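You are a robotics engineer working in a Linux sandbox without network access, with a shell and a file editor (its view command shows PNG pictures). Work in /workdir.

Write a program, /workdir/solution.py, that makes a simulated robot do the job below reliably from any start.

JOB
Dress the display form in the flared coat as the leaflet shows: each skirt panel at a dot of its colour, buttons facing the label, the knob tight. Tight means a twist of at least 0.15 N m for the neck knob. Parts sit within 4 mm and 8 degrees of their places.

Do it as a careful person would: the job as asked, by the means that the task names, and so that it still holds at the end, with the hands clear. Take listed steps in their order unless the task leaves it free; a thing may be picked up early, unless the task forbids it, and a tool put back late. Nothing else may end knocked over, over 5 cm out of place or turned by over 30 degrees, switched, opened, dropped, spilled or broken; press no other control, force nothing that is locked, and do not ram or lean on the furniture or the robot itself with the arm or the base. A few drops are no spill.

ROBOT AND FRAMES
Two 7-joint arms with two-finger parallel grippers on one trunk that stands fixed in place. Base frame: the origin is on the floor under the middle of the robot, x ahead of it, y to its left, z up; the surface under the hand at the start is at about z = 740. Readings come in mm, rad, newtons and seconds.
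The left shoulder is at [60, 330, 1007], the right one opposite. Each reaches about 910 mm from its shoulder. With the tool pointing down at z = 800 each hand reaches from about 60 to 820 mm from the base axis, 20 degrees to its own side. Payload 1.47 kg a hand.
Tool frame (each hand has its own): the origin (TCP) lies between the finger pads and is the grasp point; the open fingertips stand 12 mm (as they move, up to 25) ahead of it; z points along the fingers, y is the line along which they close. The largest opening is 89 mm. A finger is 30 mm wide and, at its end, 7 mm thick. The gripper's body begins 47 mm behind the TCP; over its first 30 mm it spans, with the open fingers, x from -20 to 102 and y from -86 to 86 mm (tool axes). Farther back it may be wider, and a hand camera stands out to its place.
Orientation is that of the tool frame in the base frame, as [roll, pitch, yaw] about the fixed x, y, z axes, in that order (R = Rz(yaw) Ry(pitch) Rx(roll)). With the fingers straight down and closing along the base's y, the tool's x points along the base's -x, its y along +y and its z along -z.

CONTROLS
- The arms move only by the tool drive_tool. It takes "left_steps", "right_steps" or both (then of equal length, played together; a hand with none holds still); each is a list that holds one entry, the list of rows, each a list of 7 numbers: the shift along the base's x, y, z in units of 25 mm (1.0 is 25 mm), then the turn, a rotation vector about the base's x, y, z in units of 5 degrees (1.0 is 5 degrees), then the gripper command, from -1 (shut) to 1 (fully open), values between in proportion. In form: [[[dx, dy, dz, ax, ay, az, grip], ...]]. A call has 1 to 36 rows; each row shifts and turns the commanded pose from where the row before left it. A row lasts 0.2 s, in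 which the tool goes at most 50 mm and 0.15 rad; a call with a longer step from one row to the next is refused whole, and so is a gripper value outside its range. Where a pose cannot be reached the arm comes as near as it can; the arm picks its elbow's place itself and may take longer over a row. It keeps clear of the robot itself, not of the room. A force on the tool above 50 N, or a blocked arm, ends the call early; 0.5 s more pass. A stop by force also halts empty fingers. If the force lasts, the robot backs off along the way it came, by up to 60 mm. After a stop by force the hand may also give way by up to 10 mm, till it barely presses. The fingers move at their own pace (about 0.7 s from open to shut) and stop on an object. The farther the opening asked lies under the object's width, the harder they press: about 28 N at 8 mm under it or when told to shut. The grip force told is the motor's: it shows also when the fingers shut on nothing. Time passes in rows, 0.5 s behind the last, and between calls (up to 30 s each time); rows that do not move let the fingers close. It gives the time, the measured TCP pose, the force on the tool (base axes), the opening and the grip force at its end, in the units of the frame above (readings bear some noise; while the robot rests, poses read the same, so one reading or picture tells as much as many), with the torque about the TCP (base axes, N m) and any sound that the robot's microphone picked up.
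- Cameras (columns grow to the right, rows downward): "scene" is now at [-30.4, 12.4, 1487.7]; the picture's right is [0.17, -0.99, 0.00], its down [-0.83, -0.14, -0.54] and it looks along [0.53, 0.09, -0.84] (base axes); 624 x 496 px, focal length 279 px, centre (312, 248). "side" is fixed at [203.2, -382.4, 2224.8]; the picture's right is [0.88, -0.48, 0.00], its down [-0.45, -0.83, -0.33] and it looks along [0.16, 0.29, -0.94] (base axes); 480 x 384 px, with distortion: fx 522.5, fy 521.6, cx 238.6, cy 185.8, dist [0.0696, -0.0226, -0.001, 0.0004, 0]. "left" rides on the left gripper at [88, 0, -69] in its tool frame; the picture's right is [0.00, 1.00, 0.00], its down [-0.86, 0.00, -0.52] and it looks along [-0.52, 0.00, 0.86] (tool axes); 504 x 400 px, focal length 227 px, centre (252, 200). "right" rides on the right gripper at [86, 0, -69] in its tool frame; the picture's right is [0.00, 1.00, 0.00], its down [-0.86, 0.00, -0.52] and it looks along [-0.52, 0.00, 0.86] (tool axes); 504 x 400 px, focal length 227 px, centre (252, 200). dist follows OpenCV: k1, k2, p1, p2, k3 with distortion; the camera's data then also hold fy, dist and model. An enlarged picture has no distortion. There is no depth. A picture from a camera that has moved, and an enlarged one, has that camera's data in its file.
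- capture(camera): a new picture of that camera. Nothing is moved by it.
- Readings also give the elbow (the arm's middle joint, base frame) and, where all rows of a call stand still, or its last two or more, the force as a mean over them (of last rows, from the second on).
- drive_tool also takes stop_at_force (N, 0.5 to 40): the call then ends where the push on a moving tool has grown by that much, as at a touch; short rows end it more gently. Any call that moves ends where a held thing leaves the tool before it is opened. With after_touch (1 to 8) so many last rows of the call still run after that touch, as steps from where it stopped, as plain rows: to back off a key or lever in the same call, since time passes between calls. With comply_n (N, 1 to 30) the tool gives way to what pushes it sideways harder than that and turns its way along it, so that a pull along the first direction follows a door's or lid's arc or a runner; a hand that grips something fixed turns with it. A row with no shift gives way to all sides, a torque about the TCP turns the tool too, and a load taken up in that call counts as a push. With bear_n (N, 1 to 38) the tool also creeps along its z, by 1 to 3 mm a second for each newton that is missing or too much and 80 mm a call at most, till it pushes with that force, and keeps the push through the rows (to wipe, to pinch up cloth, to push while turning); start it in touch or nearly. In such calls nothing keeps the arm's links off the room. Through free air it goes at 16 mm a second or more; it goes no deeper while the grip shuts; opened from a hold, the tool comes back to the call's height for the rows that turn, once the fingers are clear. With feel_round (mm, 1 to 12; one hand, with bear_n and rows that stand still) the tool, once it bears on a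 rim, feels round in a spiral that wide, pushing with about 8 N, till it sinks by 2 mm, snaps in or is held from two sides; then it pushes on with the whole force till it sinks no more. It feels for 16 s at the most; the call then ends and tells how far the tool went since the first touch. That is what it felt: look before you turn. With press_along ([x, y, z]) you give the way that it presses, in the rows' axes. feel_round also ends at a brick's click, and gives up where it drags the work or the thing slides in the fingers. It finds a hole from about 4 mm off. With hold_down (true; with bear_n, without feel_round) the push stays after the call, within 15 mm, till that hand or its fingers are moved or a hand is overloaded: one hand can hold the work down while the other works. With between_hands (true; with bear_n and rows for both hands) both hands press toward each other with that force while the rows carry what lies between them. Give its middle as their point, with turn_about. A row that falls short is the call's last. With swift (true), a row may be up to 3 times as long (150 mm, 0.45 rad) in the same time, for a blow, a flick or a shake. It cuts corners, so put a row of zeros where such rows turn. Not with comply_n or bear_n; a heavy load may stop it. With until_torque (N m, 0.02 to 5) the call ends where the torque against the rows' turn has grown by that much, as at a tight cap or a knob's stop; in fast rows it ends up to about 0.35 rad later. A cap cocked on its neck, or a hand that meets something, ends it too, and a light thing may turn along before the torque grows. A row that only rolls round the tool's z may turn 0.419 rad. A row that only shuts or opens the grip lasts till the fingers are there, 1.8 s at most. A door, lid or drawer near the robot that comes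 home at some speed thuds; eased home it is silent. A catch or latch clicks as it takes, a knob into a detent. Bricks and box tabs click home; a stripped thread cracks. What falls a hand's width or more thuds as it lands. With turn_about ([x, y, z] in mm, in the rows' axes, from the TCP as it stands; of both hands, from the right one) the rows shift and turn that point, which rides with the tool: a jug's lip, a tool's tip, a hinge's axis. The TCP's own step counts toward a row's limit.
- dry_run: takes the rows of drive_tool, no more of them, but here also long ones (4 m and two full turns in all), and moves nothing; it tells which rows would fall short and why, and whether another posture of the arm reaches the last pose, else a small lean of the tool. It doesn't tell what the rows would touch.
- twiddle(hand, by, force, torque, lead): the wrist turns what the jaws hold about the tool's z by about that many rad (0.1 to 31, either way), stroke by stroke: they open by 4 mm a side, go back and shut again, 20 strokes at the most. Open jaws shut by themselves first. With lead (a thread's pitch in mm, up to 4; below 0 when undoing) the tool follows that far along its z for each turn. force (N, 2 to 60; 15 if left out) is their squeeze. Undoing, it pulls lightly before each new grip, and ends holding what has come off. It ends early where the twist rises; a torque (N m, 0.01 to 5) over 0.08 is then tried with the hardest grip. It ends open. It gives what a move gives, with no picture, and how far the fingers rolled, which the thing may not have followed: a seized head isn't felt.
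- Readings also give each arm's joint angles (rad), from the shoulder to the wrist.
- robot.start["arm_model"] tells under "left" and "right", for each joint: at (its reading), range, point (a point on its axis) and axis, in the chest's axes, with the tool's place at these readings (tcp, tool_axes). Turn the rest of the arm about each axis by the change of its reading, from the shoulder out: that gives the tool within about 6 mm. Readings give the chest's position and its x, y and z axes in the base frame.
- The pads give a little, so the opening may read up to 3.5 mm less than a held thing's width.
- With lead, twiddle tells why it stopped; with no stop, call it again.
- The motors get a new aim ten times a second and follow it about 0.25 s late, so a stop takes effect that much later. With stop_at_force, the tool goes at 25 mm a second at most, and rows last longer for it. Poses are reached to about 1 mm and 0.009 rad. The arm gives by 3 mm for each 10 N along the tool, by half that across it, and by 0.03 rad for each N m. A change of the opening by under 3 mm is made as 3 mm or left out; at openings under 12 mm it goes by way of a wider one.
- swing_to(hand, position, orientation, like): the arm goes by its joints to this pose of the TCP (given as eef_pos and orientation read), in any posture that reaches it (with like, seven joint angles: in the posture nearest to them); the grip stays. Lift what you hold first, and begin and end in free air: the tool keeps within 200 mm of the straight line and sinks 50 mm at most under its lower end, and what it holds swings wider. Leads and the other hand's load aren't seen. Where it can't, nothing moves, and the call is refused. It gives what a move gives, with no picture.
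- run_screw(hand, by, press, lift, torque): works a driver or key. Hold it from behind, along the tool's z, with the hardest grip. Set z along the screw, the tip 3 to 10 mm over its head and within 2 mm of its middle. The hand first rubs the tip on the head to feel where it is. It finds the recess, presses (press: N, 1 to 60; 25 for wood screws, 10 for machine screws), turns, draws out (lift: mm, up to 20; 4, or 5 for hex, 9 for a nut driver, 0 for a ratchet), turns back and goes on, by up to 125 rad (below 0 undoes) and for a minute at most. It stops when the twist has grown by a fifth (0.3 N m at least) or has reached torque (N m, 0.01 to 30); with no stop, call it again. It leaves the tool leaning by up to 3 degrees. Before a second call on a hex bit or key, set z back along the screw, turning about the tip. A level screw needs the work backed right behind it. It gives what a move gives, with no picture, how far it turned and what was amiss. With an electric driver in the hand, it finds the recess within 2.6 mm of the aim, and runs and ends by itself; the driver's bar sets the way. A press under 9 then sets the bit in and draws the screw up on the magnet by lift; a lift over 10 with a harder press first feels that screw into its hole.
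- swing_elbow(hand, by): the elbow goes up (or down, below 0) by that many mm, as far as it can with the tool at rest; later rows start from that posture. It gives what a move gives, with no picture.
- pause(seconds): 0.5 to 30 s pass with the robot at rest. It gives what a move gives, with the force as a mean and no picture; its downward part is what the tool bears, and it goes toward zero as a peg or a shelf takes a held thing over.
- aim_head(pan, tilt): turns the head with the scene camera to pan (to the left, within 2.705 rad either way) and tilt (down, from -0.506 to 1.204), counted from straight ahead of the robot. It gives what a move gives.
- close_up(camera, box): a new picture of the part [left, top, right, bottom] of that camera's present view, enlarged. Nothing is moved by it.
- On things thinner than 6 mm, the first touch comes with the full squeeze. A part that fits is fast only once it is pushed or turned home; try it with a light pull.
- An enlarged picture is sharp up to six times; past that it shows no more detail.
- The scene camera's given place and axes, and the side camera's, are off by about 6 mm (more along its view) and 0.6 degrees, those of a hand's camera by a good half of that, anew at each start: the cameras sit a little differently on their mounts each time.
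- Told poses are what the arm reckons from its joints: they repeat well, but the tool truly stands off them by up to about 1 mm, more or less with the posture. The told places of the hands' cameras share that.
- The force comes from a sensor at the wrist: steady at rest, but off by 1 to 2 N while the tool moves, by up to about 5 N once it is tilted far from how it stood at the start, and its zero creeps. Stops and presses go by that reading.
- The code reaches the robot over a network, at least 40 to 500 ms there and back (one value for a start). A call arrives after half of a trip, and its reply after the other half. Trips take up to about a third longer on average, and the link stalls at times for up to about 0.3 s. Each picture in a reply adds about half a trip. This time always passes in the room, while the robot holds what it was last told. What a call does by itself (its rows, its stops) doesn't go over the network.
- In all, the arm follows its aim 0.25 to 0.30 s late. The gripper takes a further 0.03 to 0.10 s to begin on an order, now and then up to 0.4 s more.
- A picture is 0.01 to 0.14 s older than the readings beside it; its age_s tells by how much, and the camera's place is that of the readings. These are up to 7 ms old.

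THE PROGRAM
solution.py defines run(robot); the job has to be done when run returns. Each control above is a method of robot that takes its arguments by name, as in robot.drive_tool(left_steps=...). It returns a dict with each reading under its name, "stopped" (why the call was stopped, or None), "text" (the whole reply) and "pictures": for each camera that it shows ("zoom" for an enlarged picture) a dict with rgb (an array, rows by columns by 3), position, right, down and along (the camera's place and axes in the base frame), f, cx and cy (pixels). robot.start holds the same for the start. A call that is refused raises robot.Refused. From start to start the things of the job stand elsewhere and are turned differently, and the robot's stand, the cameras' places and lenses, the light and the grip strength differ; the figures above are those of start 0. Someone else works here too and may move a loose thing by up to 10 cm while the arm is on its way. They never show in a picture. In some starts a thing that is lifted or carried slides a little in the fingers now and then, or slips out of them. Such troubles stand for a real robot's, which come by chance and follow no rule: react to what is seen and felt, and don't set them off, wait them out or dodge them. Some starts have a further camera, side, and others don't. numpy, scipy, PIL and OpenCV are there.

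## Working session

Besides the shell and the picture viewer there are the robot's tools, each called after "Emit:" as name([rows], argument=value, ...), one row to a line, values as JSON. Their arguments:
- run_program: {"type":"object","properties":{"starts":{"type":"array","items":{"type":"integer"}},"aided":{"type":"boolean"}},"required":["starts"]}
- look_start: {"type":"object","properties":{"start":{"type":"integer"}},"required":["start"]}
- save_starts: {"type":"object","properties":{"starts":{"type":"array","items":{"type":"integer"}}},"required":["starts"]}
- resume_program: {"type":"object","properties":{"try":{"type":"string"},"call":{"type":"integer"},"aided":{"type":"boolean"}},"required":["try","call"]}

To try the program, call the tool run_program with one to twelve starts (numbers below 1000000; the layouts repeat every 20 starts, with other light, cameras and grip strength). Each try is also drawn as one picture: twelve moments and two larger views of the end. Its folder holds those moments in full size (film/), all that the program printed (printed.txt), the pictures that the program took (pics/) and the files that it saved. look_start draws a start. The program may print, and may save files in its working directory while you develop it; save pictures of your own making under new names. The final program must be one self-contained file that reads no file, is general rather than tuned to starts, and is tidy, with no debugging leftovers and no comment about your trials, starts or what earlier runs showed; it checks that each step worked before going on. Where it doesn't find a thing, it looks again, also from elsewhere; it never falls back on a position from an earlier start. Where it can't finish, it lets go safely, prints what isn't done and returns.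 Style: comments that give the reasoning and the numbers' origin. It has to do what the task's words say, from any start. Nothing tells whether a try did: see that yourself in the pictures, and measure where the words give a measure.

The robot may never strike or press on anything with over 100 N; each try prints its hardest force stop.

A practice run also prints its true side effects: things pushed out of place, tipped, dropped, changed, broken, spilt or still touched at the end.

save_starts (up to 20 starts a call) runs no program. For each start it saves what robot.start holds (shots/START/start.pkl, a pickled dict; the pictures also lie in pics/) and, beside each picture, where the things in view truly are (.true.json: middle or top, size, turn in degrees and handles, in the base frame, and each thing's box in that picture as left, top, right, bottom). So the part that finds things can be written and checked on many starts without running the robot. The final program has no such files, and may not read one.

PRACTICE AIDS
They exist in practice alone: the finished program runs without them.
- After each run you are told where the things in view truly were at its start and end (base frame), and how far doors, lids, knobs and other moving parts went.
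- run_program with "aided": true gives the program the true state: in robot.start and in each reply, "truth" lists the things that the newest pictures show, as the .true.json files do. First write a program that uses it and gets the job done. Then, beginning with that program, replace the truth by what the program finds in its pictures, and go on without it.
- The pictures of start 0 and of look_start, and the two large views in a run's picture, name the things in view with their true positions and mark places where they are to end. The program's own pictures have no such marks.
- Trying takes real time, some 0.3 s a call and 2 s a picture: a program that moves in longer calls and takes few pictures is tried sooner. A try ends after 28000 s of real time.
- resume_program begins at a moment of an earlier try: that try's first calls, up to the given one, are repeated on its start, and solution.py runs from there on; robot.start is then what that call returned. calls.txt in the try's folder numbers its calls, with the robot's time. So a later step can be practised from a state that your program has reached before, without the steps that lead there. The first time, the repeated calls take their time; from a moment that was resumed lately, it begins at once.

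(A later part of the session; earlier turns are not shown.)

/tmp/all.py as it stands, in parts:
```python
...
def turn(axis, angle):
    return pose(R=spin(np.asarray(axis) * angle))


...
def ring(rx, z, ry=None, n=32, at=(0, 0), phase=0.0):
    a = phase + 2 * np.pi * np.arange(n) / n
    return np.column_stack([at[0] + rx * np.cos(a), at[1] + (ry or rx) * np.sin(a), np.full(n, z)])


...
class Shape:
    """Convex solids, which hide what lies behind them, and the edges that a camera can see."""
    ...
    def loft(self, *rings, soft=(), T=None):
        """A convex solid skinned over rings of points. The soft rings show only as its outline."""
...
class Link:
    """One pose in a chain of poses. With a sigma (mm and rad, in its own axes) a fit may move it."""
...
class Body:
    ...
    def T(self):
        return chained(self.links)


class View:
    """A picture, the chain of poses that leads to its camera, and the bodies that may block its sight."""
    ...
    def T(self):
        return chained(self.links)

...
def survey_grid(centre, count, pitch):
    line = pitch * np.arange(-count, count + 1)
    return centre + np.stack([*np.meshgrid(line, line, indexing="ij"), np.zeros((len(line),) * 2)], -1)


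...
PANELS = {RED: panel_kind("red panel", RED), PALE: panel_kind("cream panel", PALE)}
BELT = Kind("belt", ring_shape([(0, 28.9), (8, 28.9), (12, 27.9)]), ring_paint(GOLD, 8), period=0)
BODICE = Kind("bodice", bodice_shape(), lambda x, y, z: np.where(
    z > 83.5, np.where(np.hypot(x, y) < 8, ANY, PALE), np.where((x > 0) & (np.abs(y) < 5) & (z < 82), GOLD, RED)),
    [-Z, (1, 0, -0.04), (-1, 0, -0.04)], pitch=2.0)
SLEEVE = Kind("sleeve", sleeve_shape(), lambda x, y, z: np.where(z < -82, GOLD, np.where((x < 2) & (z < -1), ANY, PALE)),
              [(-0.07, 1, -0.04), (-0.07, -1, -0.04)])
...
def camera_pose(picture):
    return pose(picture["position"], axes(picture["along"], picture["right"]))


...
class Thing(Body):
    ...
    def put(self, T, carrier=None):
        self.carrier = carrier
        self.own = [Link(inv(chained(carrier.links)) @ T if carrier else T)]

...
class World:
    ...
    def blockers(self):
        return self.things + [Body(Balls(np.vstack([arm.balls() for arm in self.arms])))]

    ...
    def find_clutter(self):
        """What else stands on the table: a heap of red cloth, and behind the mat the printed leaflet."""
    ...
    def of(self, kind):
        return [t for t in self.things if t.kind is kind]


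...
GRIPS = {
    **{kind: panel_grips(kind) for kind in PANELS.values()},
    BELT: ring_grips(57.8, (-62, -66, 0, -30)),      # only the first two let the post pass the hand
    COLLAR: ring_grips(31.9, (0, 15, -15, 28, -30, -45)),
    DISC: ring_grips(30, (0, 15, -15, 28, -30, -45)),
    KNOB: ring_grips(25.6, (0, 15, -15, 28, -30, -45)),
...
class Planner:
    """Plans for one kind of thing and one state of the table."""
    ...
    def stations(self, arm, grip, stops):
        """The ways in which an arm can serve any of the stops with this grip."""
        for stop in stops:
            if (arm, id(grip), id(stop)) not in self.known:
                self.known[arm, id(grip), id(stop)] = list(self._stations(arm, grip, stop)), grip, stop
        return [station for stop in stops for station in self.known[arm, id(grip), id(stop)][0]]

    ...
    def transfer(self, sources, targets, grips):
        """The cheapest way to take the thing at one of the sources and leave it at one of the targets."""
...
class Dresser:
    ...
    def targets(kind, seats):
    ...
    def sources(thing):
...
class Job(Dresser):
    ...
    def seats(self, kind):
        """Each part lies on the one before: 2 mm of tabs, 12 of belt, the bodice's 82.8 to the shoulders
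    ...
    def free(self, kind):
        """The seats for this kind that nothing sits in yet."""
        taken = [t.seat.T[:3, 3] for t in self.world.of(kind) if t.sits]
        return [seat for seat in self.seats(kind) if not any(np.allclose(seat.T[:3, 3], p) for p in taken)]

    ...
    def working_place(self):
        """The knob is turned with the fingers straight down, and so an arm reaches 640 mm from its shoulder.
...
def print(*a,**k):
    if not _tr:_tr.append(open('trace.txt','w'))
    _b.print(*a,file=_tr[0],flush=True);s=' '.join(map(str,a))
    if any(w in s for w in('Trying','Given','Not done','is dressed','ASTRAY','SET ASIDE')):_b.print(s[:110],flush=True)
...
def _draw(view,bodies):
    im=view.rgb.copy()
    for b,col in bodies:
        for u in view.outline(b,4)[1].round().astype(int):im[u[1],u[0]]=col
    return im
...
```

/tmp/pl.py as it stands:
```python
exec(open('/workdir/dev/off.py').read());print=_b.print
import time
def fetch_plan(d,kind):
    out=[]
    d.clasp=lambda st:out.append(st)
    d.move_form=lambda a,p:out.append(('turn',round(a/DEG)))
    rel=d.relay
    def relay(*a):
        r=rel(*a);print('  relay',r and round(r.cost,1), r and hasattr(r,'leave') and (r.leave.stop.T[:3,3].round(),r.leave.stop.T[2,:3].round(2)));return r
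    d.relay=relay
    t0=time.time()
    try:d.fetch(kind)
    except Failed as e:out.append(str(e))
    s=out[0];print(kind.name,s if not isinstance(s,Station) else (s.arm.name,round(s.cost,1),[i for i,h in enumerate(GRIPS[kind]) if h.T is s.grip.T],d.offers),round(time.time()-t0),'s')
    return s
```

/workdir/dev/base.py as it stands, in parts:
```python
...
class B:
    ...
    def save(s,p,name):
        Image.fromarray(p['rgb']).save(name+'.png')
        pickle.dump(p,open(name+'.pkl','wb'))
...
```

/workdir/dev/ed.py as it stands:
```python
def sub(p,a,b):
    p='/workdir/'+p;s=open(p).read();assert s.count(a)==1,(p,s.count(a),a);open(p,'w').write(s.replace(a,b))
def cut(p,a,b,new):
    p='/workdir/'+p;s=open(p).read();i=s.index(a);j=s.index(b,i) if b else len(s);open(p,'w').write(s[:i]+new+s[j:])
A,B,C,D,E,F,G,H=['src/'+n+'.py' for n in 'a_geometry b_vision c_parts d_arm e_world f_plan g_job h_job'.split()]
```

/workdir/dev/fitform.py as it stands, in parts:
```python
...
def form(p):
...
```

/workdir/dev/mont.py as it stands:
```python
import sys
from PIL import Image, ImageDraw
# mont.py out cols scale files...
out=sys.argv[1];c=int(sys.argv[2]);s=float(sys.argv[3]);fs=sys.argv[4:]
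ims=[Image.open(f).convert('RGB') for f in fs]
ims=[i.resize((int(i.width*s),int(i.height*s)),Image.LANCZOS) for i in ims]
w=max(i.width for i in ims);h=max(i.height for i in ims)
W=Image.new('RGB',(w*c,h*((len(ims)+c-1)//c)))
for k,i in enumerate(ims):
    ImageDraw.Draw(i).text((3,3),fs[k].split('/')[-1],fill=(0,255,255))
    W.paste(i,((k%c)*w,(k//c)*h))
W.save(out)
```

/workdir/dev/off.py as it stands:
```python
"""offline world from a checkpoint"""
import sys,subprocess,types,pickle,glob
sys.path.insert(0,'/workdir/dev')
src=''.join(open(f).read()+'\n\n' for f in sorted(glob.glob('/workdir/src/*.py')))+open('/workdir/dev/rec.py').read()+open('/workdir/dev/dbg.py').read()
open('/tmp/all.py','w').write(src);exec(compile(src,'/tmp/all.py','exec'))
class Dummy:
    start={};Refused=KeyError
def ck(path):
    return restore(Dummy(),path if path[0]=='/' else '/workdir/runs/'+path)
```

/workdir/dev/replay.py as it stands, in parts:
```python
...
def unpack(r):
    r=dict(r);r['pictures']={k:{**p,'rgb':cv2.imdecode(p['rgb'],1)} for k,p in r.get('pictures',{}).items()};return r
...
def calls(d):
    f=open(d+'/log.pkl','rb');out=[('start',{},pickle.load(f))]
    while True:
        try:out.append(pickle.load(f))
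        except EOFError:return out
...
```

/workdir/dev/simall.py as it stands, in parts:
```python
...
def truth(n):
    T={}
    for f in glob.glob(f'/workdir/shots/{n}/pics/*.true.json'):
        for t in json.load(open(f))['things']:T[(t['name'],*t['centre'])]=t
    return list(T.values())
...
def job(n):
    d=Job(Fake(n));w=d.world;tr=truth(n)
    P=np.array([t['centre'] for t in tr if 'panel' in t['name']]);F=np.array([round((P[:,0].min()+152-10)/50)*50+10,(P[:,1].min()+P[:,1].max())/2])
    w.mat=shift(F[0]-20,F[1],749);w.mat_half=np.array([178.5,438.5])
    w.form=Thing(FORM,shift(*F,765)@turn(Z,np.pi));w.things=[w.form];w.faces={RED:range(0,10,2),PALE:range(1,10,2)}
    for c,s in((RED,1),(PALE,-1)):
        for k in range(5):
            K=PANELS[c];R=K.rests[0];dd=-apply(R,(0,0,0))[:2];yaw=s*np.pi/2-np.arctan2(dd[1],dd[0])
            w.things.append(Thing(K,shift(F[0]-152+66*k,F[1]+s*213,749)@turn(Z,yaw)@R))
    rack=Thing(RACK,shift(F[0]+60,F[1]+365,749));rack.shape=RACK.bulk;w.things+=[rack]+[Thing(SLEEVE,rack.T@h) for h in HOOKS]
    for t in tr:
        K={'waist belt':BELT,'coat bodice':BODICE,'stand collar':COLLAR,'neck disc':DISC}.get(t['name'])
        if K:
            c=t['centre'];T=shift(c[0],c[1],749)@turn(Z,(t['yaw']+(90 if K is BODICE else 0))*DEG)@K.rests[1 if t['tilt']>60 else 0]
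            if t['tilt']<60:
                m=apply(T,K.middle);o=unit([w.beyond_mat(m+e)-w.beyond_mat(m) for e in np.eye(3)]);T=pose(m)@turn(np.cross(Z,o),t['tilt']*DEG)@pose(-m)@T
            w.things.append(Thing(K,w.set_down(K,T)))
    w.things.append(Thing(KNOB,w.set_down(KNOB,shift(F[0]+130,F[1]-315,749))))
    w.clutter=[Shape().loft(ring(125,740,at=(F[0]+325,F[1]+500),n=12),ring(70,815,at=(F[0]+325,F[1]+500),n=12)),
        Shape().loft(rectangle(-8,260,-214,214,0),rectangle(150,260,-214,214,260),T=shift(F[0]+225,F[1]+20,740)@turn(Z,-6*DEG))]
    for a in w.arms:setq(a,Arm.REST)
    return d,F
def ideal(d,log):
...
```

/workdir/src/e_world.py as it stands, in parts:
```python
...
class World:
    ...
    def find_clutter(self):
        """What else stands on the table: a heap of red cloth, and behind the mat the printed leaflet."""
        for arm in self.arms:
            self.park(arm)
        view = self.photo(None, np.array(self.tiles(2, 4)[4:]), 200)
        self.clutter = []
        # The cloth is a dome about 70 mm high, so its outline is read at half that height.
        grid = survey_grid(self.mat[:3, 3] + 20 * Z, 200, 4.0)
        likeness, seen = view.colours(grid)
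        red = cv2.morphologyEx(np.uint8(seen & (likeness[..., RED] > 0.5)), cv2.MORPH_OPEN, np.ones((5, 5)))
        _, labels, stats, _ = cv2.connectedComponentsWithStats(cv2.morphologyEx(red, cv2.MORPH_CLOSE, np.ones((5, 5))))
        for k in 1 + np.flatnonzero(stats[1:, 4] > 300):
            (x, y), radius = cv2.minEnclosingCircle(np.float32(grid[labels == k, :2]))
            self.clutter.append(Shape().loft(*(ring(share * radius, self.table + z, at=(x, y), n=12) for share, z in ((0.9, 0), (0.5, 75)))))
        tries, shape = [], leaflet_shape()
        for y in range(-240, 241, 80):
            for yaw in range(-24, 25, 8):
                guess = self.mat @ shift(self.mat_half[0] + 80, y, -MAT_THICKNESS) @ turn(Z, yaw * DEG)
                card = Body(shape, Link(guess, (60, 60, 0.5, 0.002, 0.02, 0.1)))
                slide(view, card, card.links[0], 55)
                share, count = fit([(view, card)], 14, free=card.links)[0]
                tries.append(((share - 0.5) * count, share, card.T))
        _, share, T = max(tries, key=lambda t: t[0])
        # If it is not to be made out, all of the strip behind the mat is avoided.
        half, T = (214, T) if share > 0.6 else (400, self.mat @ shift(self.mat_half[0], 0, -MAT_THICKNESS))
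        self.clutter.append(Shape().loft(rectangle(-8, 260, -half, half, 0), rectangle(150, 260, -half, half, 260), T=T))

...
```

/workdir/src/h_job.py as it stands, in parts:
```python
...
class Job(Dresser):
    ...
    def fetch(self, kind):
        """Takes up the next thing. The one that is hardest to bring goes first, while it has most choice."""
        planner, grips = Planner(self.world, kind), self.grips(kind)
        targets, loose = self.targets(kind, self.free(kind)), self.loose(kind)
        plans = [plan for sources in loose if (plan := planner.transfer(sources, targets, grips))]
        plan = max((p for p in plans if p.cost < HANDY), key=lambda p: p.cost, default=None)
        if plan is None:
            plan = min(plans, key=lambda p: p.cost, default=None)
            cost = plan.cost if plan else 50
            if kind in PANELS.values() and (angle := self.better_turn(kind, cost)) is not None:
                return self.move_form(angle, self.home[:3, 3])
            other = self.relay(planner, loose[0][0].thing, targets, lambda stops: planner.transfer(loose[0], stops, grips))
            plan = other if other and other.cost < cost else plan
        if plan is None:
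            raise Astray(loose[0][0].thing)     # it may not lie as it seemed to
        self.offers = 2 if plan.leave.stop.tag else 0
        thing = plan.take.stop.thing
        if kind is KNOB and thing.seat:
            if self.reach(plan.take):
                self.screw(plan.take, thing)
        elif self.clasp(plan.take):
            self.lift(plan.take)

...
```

View /tmp/m.png

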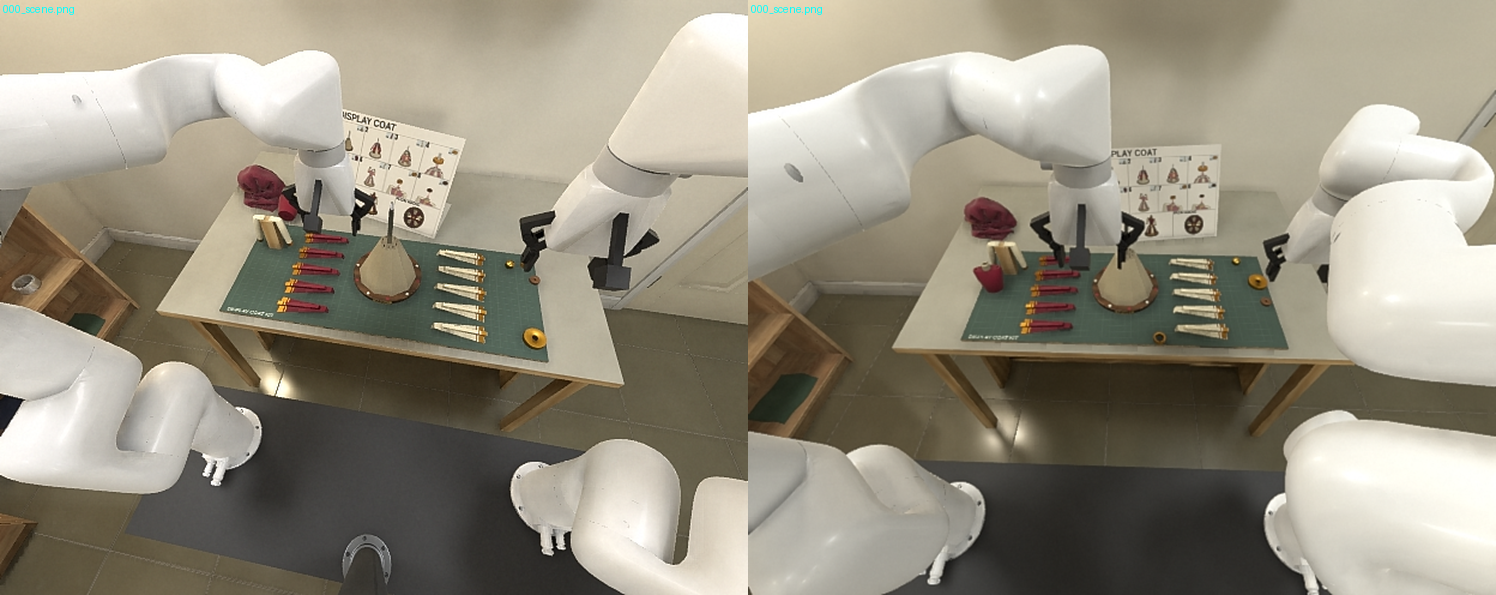

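```bash
cd /workdir; sleep 30; cat /tmp/s2.txt; ps aux | grep simall | head -3; cat > /tmp/a.py <<'E'
import sys
exec(open('/workdir/dev/simall.py').read().split("if __name__")[0])
for n in (9,15,3,6,13):
    print(n,[ (t['name'],t['centre'],t['yaw'],t['tilt'],t.get('size')) for t in truth(n) if 'bodice' in t['name'] or 'cloth' in t['name'] or 'leaf' in t['name'] or 'stand' in t['name']])
print({t['name'] for t in truth(9)})
E
python3 /tmp/a.py
```

```text
9 [610.  60.] 91 reL0 reL0 reL9 turn144 reL0 reL0 turn-144 crR0 crR0 crR0 crL0 turn-72 crR0 turn72 beR0 boL51* boR3* boR1 slL2 slL4 coR2 neR2 knR0* knL0
agent     7486  0.0  0.0   4148  2568 ?        D    16:32   0:00 grep simall
9 [('coat bodice', [837.0, 369.0, 767.0], -99.0, 88, [80.0, 55.0, 100.0]), ('stand collar', [505.0, -385.0, 753.0], -98.0, 31, [32.0, 32.0, 12.0])]
15 [('coat bodice', [792.0, 435.0, 767.0], 96.0, 88, [80.0, 55.0, 100.0]), ('stand collar', [675.0, -352.0, 755.0], 2.0, 0, [32.0, 32.0, 12.0])]
3 [('coat bodice', [536.0, 574.0, 767.0], -40.0, 88, [80.0, 55.0, 100.0]), ('stand collar', [458.0, -331.0, 755.0], 104.0, 0, [32.0, 32.0, 12.0])]
6 [('coat bodice', [511.0, 583.0, 767.0], -158.0, 88, [80.0, 55.0, 100.0]), ('stand collar', [567.0, -330.0, 755.0], -147.0, 0, [32.0, 32.0, 12.0])]
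13 [('coat bodice', [457.0, 489.0, 767.0], 175.0, 88, [80.0, 55.0, 100.0]), ('stand collar', [265.0, -463.0, 755.0], 114.0, 0, [32.0, 32.0, 12.0])]
{'coat bodice', 'neck disc', 'waist belt', 'stand collar', 'coat sleeve', 'skirt panel'}
```

```bash
cd /workdir; cat /tmp/s2.txt; ls runs/026_start95 | head -80 | tr '\n' ' '; cat > /tmp/a.py <<'E'
exec(open('/tmp/pl.py').read())
d=ck('026_start95/ck0438.pkl');w=d.world
for c in w.clutter:
    P=c.hoops[0];print(P.mean(1).round(),np.linalg.norm(P[:,:,:2]-P.mean(1)[:,None,:2],axis=2).max(1))
b=w.of(BODICE)[0];print(b.T.round(2),b.middle)
s=fetch_plan(d,BODICE)
E
python3 /tmp/a.py; tail -12 runs/026_start95/trace.txt
```

```text
9 [610.  60.] 91 reL0 reL0 reL9 turn144 reL0 reL0 turn-144 crR0 crR0 crR0 crL0 turn-72 crR0 turn72 beR0 boL51* boR3* boR1 slL2 slL4 coR2 neR2 knR0* knL0
Looking again: the sleeve has gone astray.
17 [660.  10.] 37 turn0 reL4 reL0 reR9 turn144 reL0 reL0 turn-144 crR4 crR0 crR0 crL2 turn-72 crR0 turn72 beR0 boL1 slL2 FAILED no plan sleeve
calls.txt ck0068.pkl ck0092.pkl ck0119.pkl ck0167.pkl ck0197.pkl ck0211.pkl ck0254.pkl ck0283.pkl ck0306.pkl ck0340.pkl ck0382.pkl ck0395.pkl ck0438.pkl ck0445.pkl ck0449.pkl ck0455.pkl ck0459.pkl ck0463.pkl ck0467.pkl ck0471.pkl ck0475.pkl ck0479.pkl ck0483.pkl ck0487.pkl ck0491.pkl ck0495.pkl ck0499.pkl ck0503.pkl ck0507.pkl ck0511.pkl film film.png log.pkl o0042_second.jpg o0050_refit.jpg o0061_sight.jpg o0063_sight.jpg o0065_sight.jpg o0068_inspect.jpg o0072_refit.jpg o0082_sight.jpg o0085_sight.jpg o0088_sight.jpg o0092_inspect.jpg o0096_refit.jpg o0106_sight.jpg o0109_sight.jpg o0112_sight.jpg o0115_sight.jpg o0119_inspect.jpg o0144_refit.jpg o0154_sight.jpg o0157_sight.jpg o0160_sight.jpg o0163_sight.jpg o0167_inspect.jpg o0171_refit.jpg o0182_sight.jpg o0184_sight.jpg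 o0186_sight.jpg o0188_sight.jpg o0190_sight.jpg o0192_sight.jpg o0194_sight.jpg o0197_inspect.jpg o0211_review.jpg o0236_refit.jpg o0245_sight.jpg o0247_sight.jpg o0249_sight.jpg o0251_sight.jpg o0254_inspect.jpg o0262_refit.jpg o0273_sight.jpg o0276_sight.jpg o0279_sight.jpg o0283_inspect.jpg o0287_refit.jpg o0297_sight.jpg [[872. 562. 739.]
 [872. 562. 814.]] [124.93  69.4 ]
[[829.  87. 739.]
 [879.  87. 979.]] [274.83 274.83]
[[ -0.01   0.1    0.99 741.75]
 [ -0.37  -0.92   0.09 430.88]
 [  0.93  -0.37   0.04 764.54]
 [  0.     0.     0.     1.  ]] [791.4  435.42 766.67]
bodice ('left', np.float64(0.3), [45], 2) 0 s
[503 970s] checkpoint  989
[507] second look bodice 0.96 [792. 435. 763.] [-0.95  0.32  0.02] -> (array([792., 435., 766.]), array([-0.92,  0.38,  0.05])) [np.float64(0.94)] 10
[507 976s] FOUND bodice [792. 435. 766.] up [-0.92  0.38  0.05]
[507 976s] checkpoint  995
Looking again: the bodice has gone astray.
[507 976s] ASTRAY bodice [792. 435. 766.] None
[507 976s] checkpoint  995
[511] second look bodice 0.98 [791. 436. 762.] [-0.95  0.31  0.01] -> (array([791., 436., 766.]), array([-0.92,  0.38,  0.04])) [np.float64(0.95)] 10
[511 984s] FOUND bodice [791. 436. 766.] up [-0.92  0.38  0.04]
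[511 984s] checkpoint  1004
Given up: it does not come right.
Not done: 1 x bodice, 2 x sleeve, 1 x collar, 1 x neck disc, 1 x knob.
```

```bash
cd /workdir; ls runs/026_start95/*second* runs/026_start69/*second*; python3 dev/mont.py /tmp/m.png 1 1.0 runs/026_start95/o0511_second.jpg $(ls runs/026_start69/*second* | tail -1)
```

```text
runs/026_start69/o0036_second.jpg
runs/026_start69/o0431_second.jpg
runs/026_start69/o0435_second.jpg
runs/026_start69/o0439_second.jpg
runs/026_start69/o0443_second.jpg
runs/026_start69/o0447_second.jpg
runs/026_start69/o0451_second.jpg
runs/026_start69/o0455_second.jpg
runs/026_start69/o0459_second.jpg
runs/026_start69/o0463_second.jpg
runs/026_start69/o0467_second.jpg
runs/026_start69/o0471_second.jpg
runs/026_start69/o0475_second.jpg
runs/026_start69/o0479_second.jpg
runs/026_start69/o0483_second.jpg
runs/026_start69/o0487_second.jpg
runs/026_start69/o0491_second.jpg
runs/026_start69/o0495_second.jpg
runs/026_start95/o0042_second.jpg
runs/026_start95/o0445_second.jpg
runs/026_start95/o0449_second.jpg
runs/026_start95/o0455_second.jpg
runs/026_start95/o0459_second.jpg
runs/026_start95/o0463_second.jpg
runs/026_start95/o0467_second.jpg
runs/026_start95/o0471_second.jpg
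runs/026_start95/o0475_second.jpg
runs/026_start95/o0479_second.jpg
runs/026_start95/o0483_second.jpg
runs/026_start95/o0487_second.jpg
runs/026_start95/o0491_second.jpg
runs/026_start95/o0495_second.jpg
runs/026_start95/o0499_second.jpg
runs/026_start95/o0503_second.jpg
runs/026_start95/o0507_second.jpg
runs/026_start95/o0511_second.jpg
```

View /tmp/m.png

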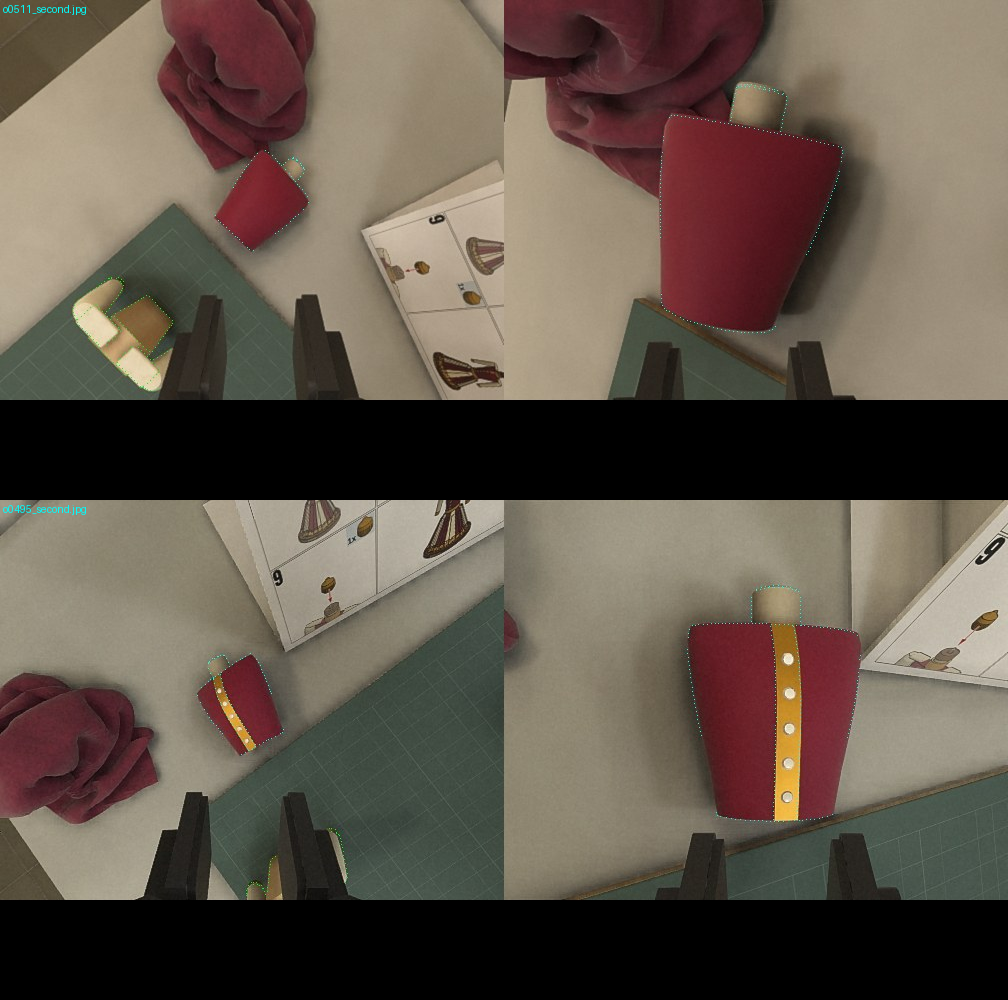

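```bash
cd /workdir; cat dev/replay.py dev/upto.py dev/show.py; grep -n "close_up\|capture" runs/026_start95/calls.txt | head -24 | cut -c1-150; head -5 runs/026_start95/trace.txt | cut -c1-400
```

```text
import pickle,cv2,numpy as np,glob
def unpack(r):
    r=dict(r);r['pictures']={k:{**p,'rgb':cv2.imdecode(p['rgb'],1)} for k,p in r.get('pictures',{}).items()};return r
class End(Exception):pass
class Replay:
    class Refused(Exception):pass
    def __init__(s,d):
        s.f=open(d+'/log.pkl','rb');s.start=unpack(pickle.load(s.f));s.n=0;s.last=None
    def __getattr__(s,name):
        def f(**k):
            try:nm,kw,r=pickle.load(s.f)
            except EOFError:raise End(name)
            s.n+=1
            if nm!=name:raise End(f'{s.n} {nm} != {name}')
            s.last=(nm,kw,r)
            if isinstance(r,str):raise s.Refused(r)
            return unpack(r)
        return f
def calls(d):
    f=open(d+'/log.pkl','rb');out=[('start',{},pickle.load(f))]
    while True:
        try:out.append(pickle.load(f))
        except EOFError:return out
def load(letters='abcdefgh',g=None):
    g={} if g is None else g
    for f in sorted(glob.glob('/workdir/src/*.py')):
        if f.split('/')[-1][0] in letters:exec(compile(open(f).read(),f,'exec'),g)
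    return g
"""upto.py RUN N: replays a run with its own program to call N and writes /tmp/RUN/ckNNNN.pkl"""
import sys,os;sys.path.insert(0,'/workdir/dev')
from replay import *
run,N=sys.argv[1],int(sys.argv[2]);d='/workdir/runs/'+run;os.makedirs('/tmp/'+run,exist_ok=True);os.chdir('/tmp/'+run)
g={};exec(compile(open(d+'/solution.py').read(),d+'/solution.py','exec'),g)
R=Replay(d);rec=g['Recorder'](R);job=g['Job'](rec)
call=g['Rig'].call
def c(self,name,**k):
    if rec.n>=N:raise End('upto')
    return call(self,name,**k)
g['Rig'].call=c
try:job.work()
except (End,g['Failed']) as e:print('ended',e,rec.n)
g['checkpoint'](job)
import sys;sys.path.insert(0,'/workdir/dev')
from replay import *
np.set_printoptions(precision=2,suppress=True,linewidth=200)
d,a,b=sys.argv[1],int(sys.argv[2]),int(sys.argv[3]);off=int(sys.argv[4]) if len(sys.argv)>4 else 0
C=[c for c in calls('/workdir/runs/'+d) if not isinstance(c[2],str)];ims=[]
for i,(n,k,r) in enumerate(C):
    i+=off
    if a<=i<=b and i>off:
        h=k.get('hand') or ('left' if 'left_steps' in k else 'right')
        if h+'_eef_pos' in r and n not in('capture','close_up'):
            rows=np.array(k.get(h+'_steps',[[[0]*7]]))[0]
            print(i,n,h,len(rows),rows[:,:3].sum(0)*25,round((rows[-1,6]+1)*44.5,1),'->',np.array(r[h+'_eef_pos']),'F',np.array(r[h+'_contact_force']),'T',np.array(r[h+'_wrist_torque']),'w',r[h+'_width'],r[h+'_grasp_force'],r['stopped'] or '',*([r['text'][:400]] if n=='twiddle' else []))
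        else:
            print(i,n,k.get('camera'))
            for p in r['pictures'].values():cv2.imwrite(f'/tmp/c{i}.png',cv2.imdecode(p['rgb'],1)[...,::-1])
6:6 12.0 s capture
7:7 12.8 s close_up
11:11 22.2 s close_up
14:14 27.5 s close_up
16:16 33.7 s close_up
18:18 37.4 s close_up
26:26 53.8 s close_up
31:31 60.7 s close_up
33:33 63.4 s close_up
35:35 65.8 s close_up
39:39 87.6 s close_up
40:40 88.4 s close_up
41:41 89.2 s close_up
42:42 89.7 s close_up
43:43 117.2 s close_up
49:49 130.4 s close_up
50:50 130.9 s close_up
55:55 139.9 s close_up
56:56 140.4 s close_up
61:61 149.1 s close_up
63:63 151.7 s close_up
65:65 155.8 s close_up
68:68 159.6 s close_up
71:71 167.1 s close_up
[42] second look bodice 0.73 [793. 435. 766.] [ 0.95 -0.3   0.04] -> (array([791., 435., 767.]), array([ 0.93, -0.37,  0.04])) [] 0
survey [('form', 560.0, 60.0, 884.0), ('sleev', 619.0, 425.0, 807.0), ('belt', 417.0, -348.0, 754.0), ('colla', 675.0, -352.0, 754.0), ('neck ', 615.0, -370.0, 754.0), ('knob', 658.0, -299.0, 761.0), ('bodic', 791.0, 435.0, 767.0), ('sleev', 619.0, 393.0, 814.0), ('sleev', 619.0, 457.0, 814.0)] 137
[50 130s] refit red panel 0.87 2 moved [1.3 0.1 0.1 0.2 0.  0. ]
[54 140s] take red panel left True cost 0.0 grip [0] w 10.1 F [-0.2  0.2 -0.3]
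[56 140s] refit red panel 0.81 2 moved [-0.   0.1 -1.   0.1 -0.3 -0.2]
```

```bash
cd /workdir; cat > /tmp/e.py <<'E'
exec(open('/workdir/dev/ed.py').read())
sub(E,'''        # The cloth is a dome about 70 mm high, so its outline is read at half that height.
        grid = survey_grid(self.mat[:3, 3] + 20 * Z, 200, 4.0)
''','''        grid = survey_grid(self.mat[:3, 3], 200, 4.0)
''')
sub(E,'''            (x, y), radius = cv2.minEnclosingCircle(np.float32(grid[labels == k, :2]))
            self.clutter.append(Shape().loft(*(ring(share * radius, self.table + z, at=(x, y), n=12) for share, z in ((0.9, 0), (0.5, 75)))))
''','''            # The cloth is a dome about 70 mm high within its outline.
            outline = cv2.approxPolyDP(cv2.convexHull(np.float32(grid[labels == k, :2])), 3, True)[:, 0]
            foot = np.column_stack([outline, np.full(len(outline), self.table)])
            self.clutter.append(Shape().loft(foot, 0.75 * foot + 0.25 * foot.mean(0) + 75 * Z))
''')
E
python3 /tmp/e.py; cat > /tmp/a.py <<'E'
exec(open('/tmp/pl.py').read())
from replay import calls,unpack
import io
def redo(run,ckp,ncall,nshow):
    d=ck(run+'/'+ckp);w=d.world;C=[c for c in calls('/workdir/runs/'+run) if not isinstance(c[2],str)]
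    now=dict(d.rig.now);d.rig.now.update({k:v for k,v in C[ncall][2].items() if k!='pictures'})
    pic=unpack(C[ncall][2])['pictures']['zoom']
    w.park=lambda a:0
    w.photo=lambda *a:View(pic,[w.scene_camera],w.blockers(),w.casts['scene'])
    w.find_clutter();d.rig.now.update(now)
    for c in w.clutter:print(c.hoops[0][0].round().tolist())
    ims=[]
    for n in nshow:
        p=list(unpack(C[n][2])['pictures'].values())[0];v=View(p,[Link(camera_pose(p))])
        ims.append(_draw(v,[(Body(c,np.eye(4)),(0,255,0)) for c in w.clutter])[:400])
    fetch_plan(d,BODICE)
    return np.hstack(ims),d
im,d=redo('026_start95','ck0438.pkl',43,[43,509,511]);Image.fromarray(im).save('/tmp/m.png')
E
grep -n "^50[6-9]\|^51[01]" runs/026_start95/calls.txt; python3 /tmp/a.py
```

```text
506:506 976.2 s swing_to
507:507 976.5 s close_up
508:508 980.2 s swing_to
509:509 980.5 s close_up
510:510 983.9 s swing_to
511:511 984.3 s close_up
[[1012.0, 660.0, 739.0], [960.0, 692.0, 739.0], [940.0, 692.0, 739.0], [920.0, 684.0, 739.0], [800.0, 608.0, 739.0], [784.0, 580.0, 739.0], [784.0, 492.0, 739.0], [868.0, 476.0, 739.0], [888.0, 476.0, 739.0], [936.0, 512.0, 739.0], [992.0, 584.0, 739.0], [1012.0, 636.0, 739.0]]
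[[745.0, -71.0, 739.0], [1004.0, -140.0, 750.0], [1114.0, 274.0, 752.0], [855.0, 343.0, 741.0]]
bodice ('left', np.float64(0.3), [45], 2) 0 s
```

View /tmp/m.png

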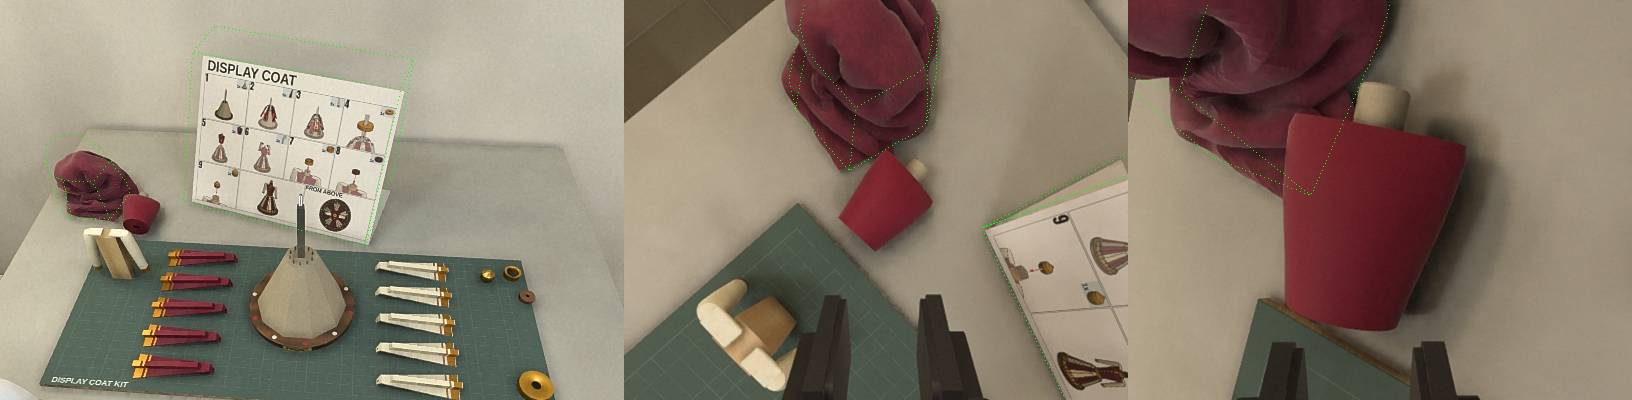

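```bash
cd /workdir; cat > /tmp/a.py <<'E'
import sys
exec(open('/workdir/dev/simall.py').read().split("if __name__")[0])
d,F=job(17);log=[];ideal(d,log);w=d.world
# shortcut: dress up to the bodice
d.home=d.working_place();w.form.put(d.home);print(d.home[:3,3])
for K in (*PANELS.values(),BELT,BODICE):
    for t,s in zip(w.of(K),d.seats(K)):
        t.put(s.base.T@s.T,w.form);t.seat=s;t.sits=True
pl=Planner(w,SLEEVE);seats=d.free(SLEEVE)
for t in w.of(SLEEVE):
    src=d.sources(t);print('sleeve',t.T[:3,3].round())
    for a in w.arms:print('  take',a.name,[(i,round(min(s.cost for s in S),1)) for i,g in enumerate(GRIPS[SLEEVE]) if (S:=pl.stations(a,g,src))])
for s in seats:
    tg=d.targets(SLEEVE,[s]);print('seat',tg[0].T[:3,3].round())
    for a in w.arms:print('  leave',a.name,[(i,round(min(s.cost for s in S),1)) for i,g in enumerate(GRIPS[SLEEVE]) if (S:=pl.stations(a,g,tg))])
for i,g in enumerate(GRIPS[SLEEVE]):print(i,g.T[:3,3].round(),'z',g.T[:3,2].round(2),'x',g.T[:3,0].round(2),round(g.cost,1))
E
python3 /tmp/a.py
```

```text
[617.71  25.39 765.  ]
sleeve [720. 363. 861.]
  take left [(2, np.float64(0.1)), (3, np.float64(0.0)), (4, np.float64(0.0)), (13, np.float64(0.0)), (14, np.float64(0.0)), (15, np.float64(0.0)), (23, np.float64(0.1)), (24, np.float64(0.0)), (25, np.float64(0.0)), (34, np.float64(0.0)), (35, np.float64(0.0)), (36, np.float64(0.0))]
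  take right []
sleeve [720. 387. 861.]
  take left [(3, np.float64(0.0)), (4, np.float64(0.0)), (5, np.float64(0.0)), (6, np.float64(0.0)), (7, np.float64(0.0)), (24, np.float64(0.0)), (25, np.float64(0.0)), (26, np.float64(0.0)), (27, np.float64(0.0)), (28, np.float64(0.0))]
  take right []
seat [618.  -5. 987.]
  leave left [(13, np.float64(0.4)), (14, np.float64(0.0)), (15, np.float64(0.0)), (16, np.float64(0.0)), (17, np.float64(0.0)), (18, np.float64(0.7)), (19, np.float64(0.0)), (34, np.float64(0.3)), (35, np.float64(0.0)), (36, np.float64(0.0)), (37, np.float64(0.0)), (39, np.float64(0.0)), (41, np.float64(0.0))]
  leave right [(0, np.float64(0.0)), (1, np.float64(0.0)), (2, np.float64(0.0)), (3, np.float64(0.0)), (4, np.float64(0.0)), (13, np.float64(0.0)), (14, np.float64(0.0)), (15, np.float64(0.0)), (16, np.float64(0.0)), (17, np.float64(0.0)), (18, np.float64(0.6)), (19, np.float64(0.0)), (21, np.float64(0.0)), (22, np.float64(0.0)), (23, np.float64(0.0)), (24, np.float64(0.0)), (25, np.float64(0.0)), (34, np.float64(0.0)), (35, np.float64(0.0)), (36, np.float64(0.0)), (37, np.float64(0.0)), (39, np.float64(0.0)), (41, np.float64(0.0))]
seat [618.  55. 987.]
  leave left [(0, np.float64(0.0)), (1, np.float64(0.0)), (2, np.float64(0.0)), (3, np.float64(0.0)), (4, np.float64(0.0)), (5, np.float64(0.0)), (6, np.float64(0.0)), (7, np.float64(0.0)), (8, np.float64(0.0)), (9, np.float64(0.0)), (10, np.float64(1.1)), (11, np.float64(0.0)), (21, np.float64(0.0)), (22, np.float64(0.0)), (23, np.float64(0.0)), (24, np.float64(0.0)), (25, np.float64(0.0)), (26, np.float64(0.0)), (27, np.float64(0.0)), (28, np.float64(0.0)), (29, np.float64(0.0)), (31, np.float64(0.0)), (33, np.float64(0.0))]
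  leave right [(8, np.float64(0.0)), (9, np.float64(0.0)), (10, np.float64(1.0)), (11, np.float64(0.0)), (29, np.float64(0.0)), (31, np.float64(0.0)), (33, np.float64(0.0))]
0 [36.  0. -9.] z [-1. -0. -0.] x [0. 0. 1.] 1.2
1 [40.  0. -6.] z [-0.87 -0.   -0.5 ] x [-0.5   0.    0.87] 0.5
2 [39.  0. -1.] z [-0.64 -0.   -0.77] x [-0.77  0.    0.64] 0.0
3 [34.  0.  4.] z [-0.34 -0.   -0.94] x [-0.94  0.    0.34] 0.5
4 [26.  0.  1.] z [-0. -0. -1.] x [-1.  0.  0.] 1.0
5 [ 45.  15. -30.] z [-0.61 -0.58 -0.54] x [-0.47 -0.27  0.84] 1.5
6 [ 43.  14. -25.] z [-0.41 -0.45 -0.79] x [-0.65 -0.45  0.6 ] 1.5
7 [ 41.  13. -21.] z [-0.23 -0.32 -0.92] x [-0.74 -0.56  0.38] 1.5
8 [ 33.  17. -61.] z [-0. -1. -0.] x [-0.17  0.    0.99] 3.0
9 [ 32.  21. -60.] z [ 0.07 -0.91 -0.42] x [-0.16 -0.42  0.89] 3.6
10 [ 33.  21. -62.] z [-0.07 -0.91  0.42] x [-0.16  0.42  0.89] 3.6
11 [ 31.  20. -54.] z [ 0.12 -0.71 -0.7 ] x [-0.12 -0.71  0.7 ] 4.1
12 [ 34.  20. -68.] z [-0.12 -0.71  0.7 ] x [-0.12  0.71  0.7 ] 4.1
13 [ 45. -15. -30.] z [-0.61  0.58 -0.54] x [-0.47  0.27  0.84] 1.5
14 [ 43. -14. -25.] z [-0.41  0.45 -0.79] x [-0.65  0.45  0.6 ] 1.5
15 [ 41. -13. -21.] z [-0.23  0.32 -0.92] x [-0.74  0.56  0.38] 1.5
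16 [ 33. -17. -61.] z [ 0.  1. -0.] x [-0.17  0.    0.99] 3.0
17 [ 32. -21. -60.] z [ 0.07  0.91 -0.42] x [-0.16  0.42  0.89] 3.6
18 [ 33. -21. -62.] z [-0.07  0.91  0.42] x [-0.16 -0.42  0.89] 3.6
19 [ 31. -20. -54.] z [ 0.12  0.71 -0.7 ] x [-0.12  0.71  0.7 ] 4.1
20 [ 34. -20. -68.] z [-0.12  0.71  0.7 ] x [-0.12 -0.71  0.7 ] 4.1
21 [36.  0. -9.] z [-1. -0. -0.] x [ 0.  0. -1.] 2.2
22 [40.  0. -6.] z [-0.87 -0.   -0.5 ] x [ 0.5   0.   -0.87] 1.5
23 [39.  0. -1.] z [-0.64 -0.   -0.77] x [ 0.77  0.   -0.64] 1.0
24 [34.  0.  4.] z [-0.34 -0.   -0.94] x [ 0.94  0.   -0.34] 1.5
25 [26.  0.  1.] z [-0. -0. -1.] x [ 1.  0. -0.] 2.0
26 [ 45.  15. -30.] z [-0.61 -0.58 -0.54] x [ 0.47  0.27 -0.84] 2.5
27 [ 43.  14. -25.] z [-0.41 -0.45 -0.79] x [ 0.65  0.45 -0.6 ] 2.5
28 [ 41.  13. -21.] z [-0.23 -0.32 -0.92] x [ 0.74  0.56 -0.38] 2.5
29 [ 33.  17. -61.] z [-0. -1. -0.] x [ 0.17  0.   -0.99] 3.0
30 [ 33.  21. -62.] z [-0.07 -0.91  0.42] x [ 0.16 -0.42 -0.89] 3.6
31 [ 32.  21. -60.] z [ 0.07 -0.91 -0.42] x [ 0.16  0.42 -0.89] 3.6
32 [ 34.  20. -68.] z [-0.12 -0.71  0.7 ] x [ 0.12 -0.71 -0.7 ] 4.1
33 [ 31.  20. -54.] z [ 0.12 -0.71 -0.7 ] x [ 0.12  0.71 -0.7 ] 4.1
34 [ 45. -15. -30.] z [-0.61  0.58 -0.54] x [ 0.47 -0.27 -0.84] 2.5
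35 [ 43. -14. -25.] z [-0.41  0.45 -0.79] x [ 0.65 -0.45 -0.6 ] 2.5
36 [ 41. -13. -21.] z [-0.23  0.32 -0.92] x [ 0.74 -0.56 -0.38] 2.5
37 [ 33. -17. -61.] z [-0.  1.  0.] x [ 0.17  0.   -0.99] 3.0
38 [ 33. -21. -62.] z [-0.07  0.91  0.42] x [ 0.16  0.42 -0.89] 3.6
39 [ 32. -21. -60.] z [ 0.07  0.91 -0.42] x [ 0.16 -0.42 -0.89] 3.6
40 [ 34. -20. -68.] z [-0.12  0.71  0.7 ] x [ 0.12  0.71 -0.7 ] 4.1
41 [ 31. -20. -54.] z [ 0.12  0.71 -0.7 ] x [ 0.12 -0.71 -0.7 ] 4.1
```

```bash
cd /workdir; cat > /tmp/e.py <<'E'
exec(open('/workdir/dev/ed.py').read())
sub(H,'''        plans = [plan for sources in loose if (plan := planner.transfer(sources, targets, grips))]
''','''        plans = [planner.transfer(sources, targets, grips) for sources in loose]
        if kind is SLEEVE and len(loose) == 2:      # each must leave the other a shoulder that it can get to
            plans = min(([planner.transfer(sources, [target], grips) for sources, target in zip(loose, order)]
                         for order in (targets, targets[::-1])), key=lambda pair: sum(p.cost if p else 50 for p in pair))
        plans = [plan for plan in plans if plan]
''')
E
python3 /tmp/e.py
sed -i 's/Shape().loft(ring(125,740,at=(F\[0\]+325,F\[1\]+500),n=12),ring(70,815,at=(F\[0\]+325,F\[1\]+500),n=12))/Shape().loft(ring(95,740,at=(F[0]+325,F[1]+510),n=12),ring(70,815,at=(F[0]+325,F[1]+510),n=12))/' dev/simall.py
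(python3 dev/simall.py 17 1 3 > /tmp/s2.txt 2>&1 &) ; python3 dev/simall.py 15 8 5; sleep 20; cat /tmp/s2.txt
```

```text
Looking again: the bodice has gone astray.
15 [560.  60.] 35 reL0 reL0 reL1 turn144 reL0 reL0 turn-144 crL0 crR0 crL0 crR0 turn-72 crR0 turn72 beR0 FAILED no plan bodice
8 [460. -40.] 46 reL0 reL0 reL0 reL2 reR0 crL0 crR0 crR0 crR1 turn-72 crR0 turn72 beR0 boL0 slL4 slR3 coR0 neR0 knR0
5 [510.  60.] 51 reL0 reL0 reL0 reL1 turn108 reL0 turn-108 crL0 crR0 crR0 crL2 turn-72 crR0 turn72 beR0 boL0 slL3 slL2 coR0 neR0 knR0
17 [660.  10.] 55 turn0 reL4 reL0 reR9 turn144 reL0 reL0 turn-144 crR4 crR0 crR0 crL2 turn-72 crR0 turn72 beR0 boL1 slL13 slL3 coL0 neR2 knR2* knL0
1 [660. 160.] 52 reL0 reL0 reL0 turn144 reL0 reL0 turn-144 crR0 crL0 crL1 crR1(5) turn-180 crR13* crR0 turn-180 beR0 boL16 slL6 slL4 coR6 neR6 knR2* knL0
```

```bash
cd /workdir; cat > /tmp/a.py <<'E'
import sys
exec(open('/workdir/dev/simall.py').read().split("if __name__")[0])
def rep(d):
    w=d.world;b=w.of(BODICE)[0];pl=Planner(w,BODICE);src=d.sources(b);print(b.T[:3].round(2))
    for a in w.arms:print('  take',a.name,[(i,round(float(min(s.cost for s in S)),1)) for i,g in enumerate(GRIPS[BODICE]) if (S:=pl.stations(a,g,src))])
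    return pl
d,F=job(15);w=d.world;d.home=w.form.T
for K in (*PANELS.values(),BELT):
    for t,s in zip(w.of(K),d.seats(K)):
        t.put(s.base.T@s.T,w.form);t.seat=s;t.sits=True
rep(d)
w.clutter=w.clutter[1:];rep(d)
d=ck('026_start95/ck0438.pkl');w=d.world
foot=np.array([[1012.0, 660.0, 739.0], [960.0, 692.0, 739.0], [940.0, 692.0, 739.0], [920.0, 684.0, 739.0], [800.0, 608.0, 739.0], [784.0, 580.0, 739.0], [784.0, 492.0, 739.0], [868.0, 476.0, 739.0], [888.0, 476.0, 739.0], [936.0, 512.0, 739.0], [992.0, 584.0, 739.0], [1012.0, 636.0, 739.0]])
w.clutter[0]=Shape().loft(foot,.75*foot+.25*foot.mean(0)+75*Z)
pl=rep(d);tg=d.targets(BODICE,d.free(BODICE))
for a in w.arms:print('  leave',a.name,[(i,round(float(min(s.cost for s in S)),1)) for i,g in enumerate(GRIPS[BODICE]) if (S:=pl.stations(a,g,tg))])
b=w.of(BODICE)[0];b.put(b.T@turn(Z,np.pi));rep(d)
b.put(b.T@turn(Z,np.pi));w.clutter=w.clutter[1:];rep(d)
for i,g in enumerate(GRIPS[BODICE]):
  if i>41:print(i,g.T[:3,3].round(),'z',g.T[:3,2].round(2),'x',g.T[:3,0].round(2),round(g.cost,1))
E
python3 /tmp/a.py
```

```text
[[ -0.04   0.1   -0.99 841.59]
 [ -0.    -0.99  -0.1  440.21]
 [ -1.    -0.     0.04 765.85]]
  take left []
  take right []
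[[ -0.04   0.1   -0.99 841.59]
 [ -0.    -0.99  -0.1  440.21]
 [ -1.    -0.     0.04 765.85]]
  take left []
  take right []
[[ -0.01   0.1    0.99 741.75]
 [ -0.37  -0.92   0.09 430.88]
 [  0.93  -0.37   0.04 764.54]]
  take left [(42, 0.2), (45, 0.2), (46, 0.6)]
  take right []
  leave left [(0, 0.0), (1, 0.0), (7, 0.0), (8, 0.0), (9, 0.0), (10, 0.0), (13, 0.0), (15, 0.0), (16, 0.0), (17, 0.0), (19, 0.0), (20, 0.0), (21, 0.0), (23, 0.0), (24, 0.0), (25, 0.0), (26, 0.0), (27, 0.0), (30, 0.0), (32, 0.0), (33, 0.0), (34, 0.0), (35, 0.0), (38, 0.0), (39, 0.0), (45, 0.0)]
  leave right [(1, 0.0), (7, 0.0), (8, 0.0), (10, 0.0), (14, 0.0), (23, 0.0), (24, 0.0), (25, 0.0), (26, 0.0), (27, 0.0), (32, 0.0), (33, 0.0), (36, 0.0), (37, 0.0), (45, 0.0)]
[[  0.01  -0.1    0.99 741.75]
 [  0.37   0.92   0.09 430.88]
 [ -0.93   0.37   0.04 764.54]]
  take left [(48, 0.2), (51, 0.2), (52, 0.6)]
  take right []
[[ -0.01   0.1    0.99 741.75]
 [ -0.37  -0.92   0.09 430.88]
 [  0.93  -0.37   0.04 764.54]]
  take left [(42, 0.2), (45, 0.2), (46, 0.6)]
  take right []
42 [10.  0. 57.] z [-0.94 -0.    0.34] x [-0.34 -0.   -0.94] 3
43 [11.  0. 55.] z [-0.82 -0.    0.57] x [-0.57  0.   -0.82] 3
44 [11.  0. 52.] z [-0.64 -0.    0.77] x [-0.77  0.   -0.64] 3
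45 [10.  0. 57.] z [-0.94 -0.    0.34] x [0.34 0.   0.94] 3
46 [11.  0. 55.] z [-0.82 -0.    0.57] x [0.57 0.   0.82] 3
47 [11.  0. 52.] z [-0.64 -0.    0.77] x [0.77 0.   0.64] 3
48 [-10.   0.  57.] z [0.94 0.   0.34] x [ 0.34  0.   -0.94] 3
49 [-11.   0.  55.] z [0.82 0.   0.57] x [ 0.57  0.   -0.82] 3
50 [-11.   0.  52.] z [0.64 0.   0.77] x [ 0.77  0.   -0.64] 3
51 [-10.   0.  57.] z [0.94 0.   0.34] x [-0.34  0.    0.94] 3
52 [-11.   0.  55.] z [0.82 0.   0.57] x [-0.57  0.    0.82] 3
53 [-11.   0.  52.] z [0.64 0.   0.77] x [-0.77  0.    0.64] 3
```

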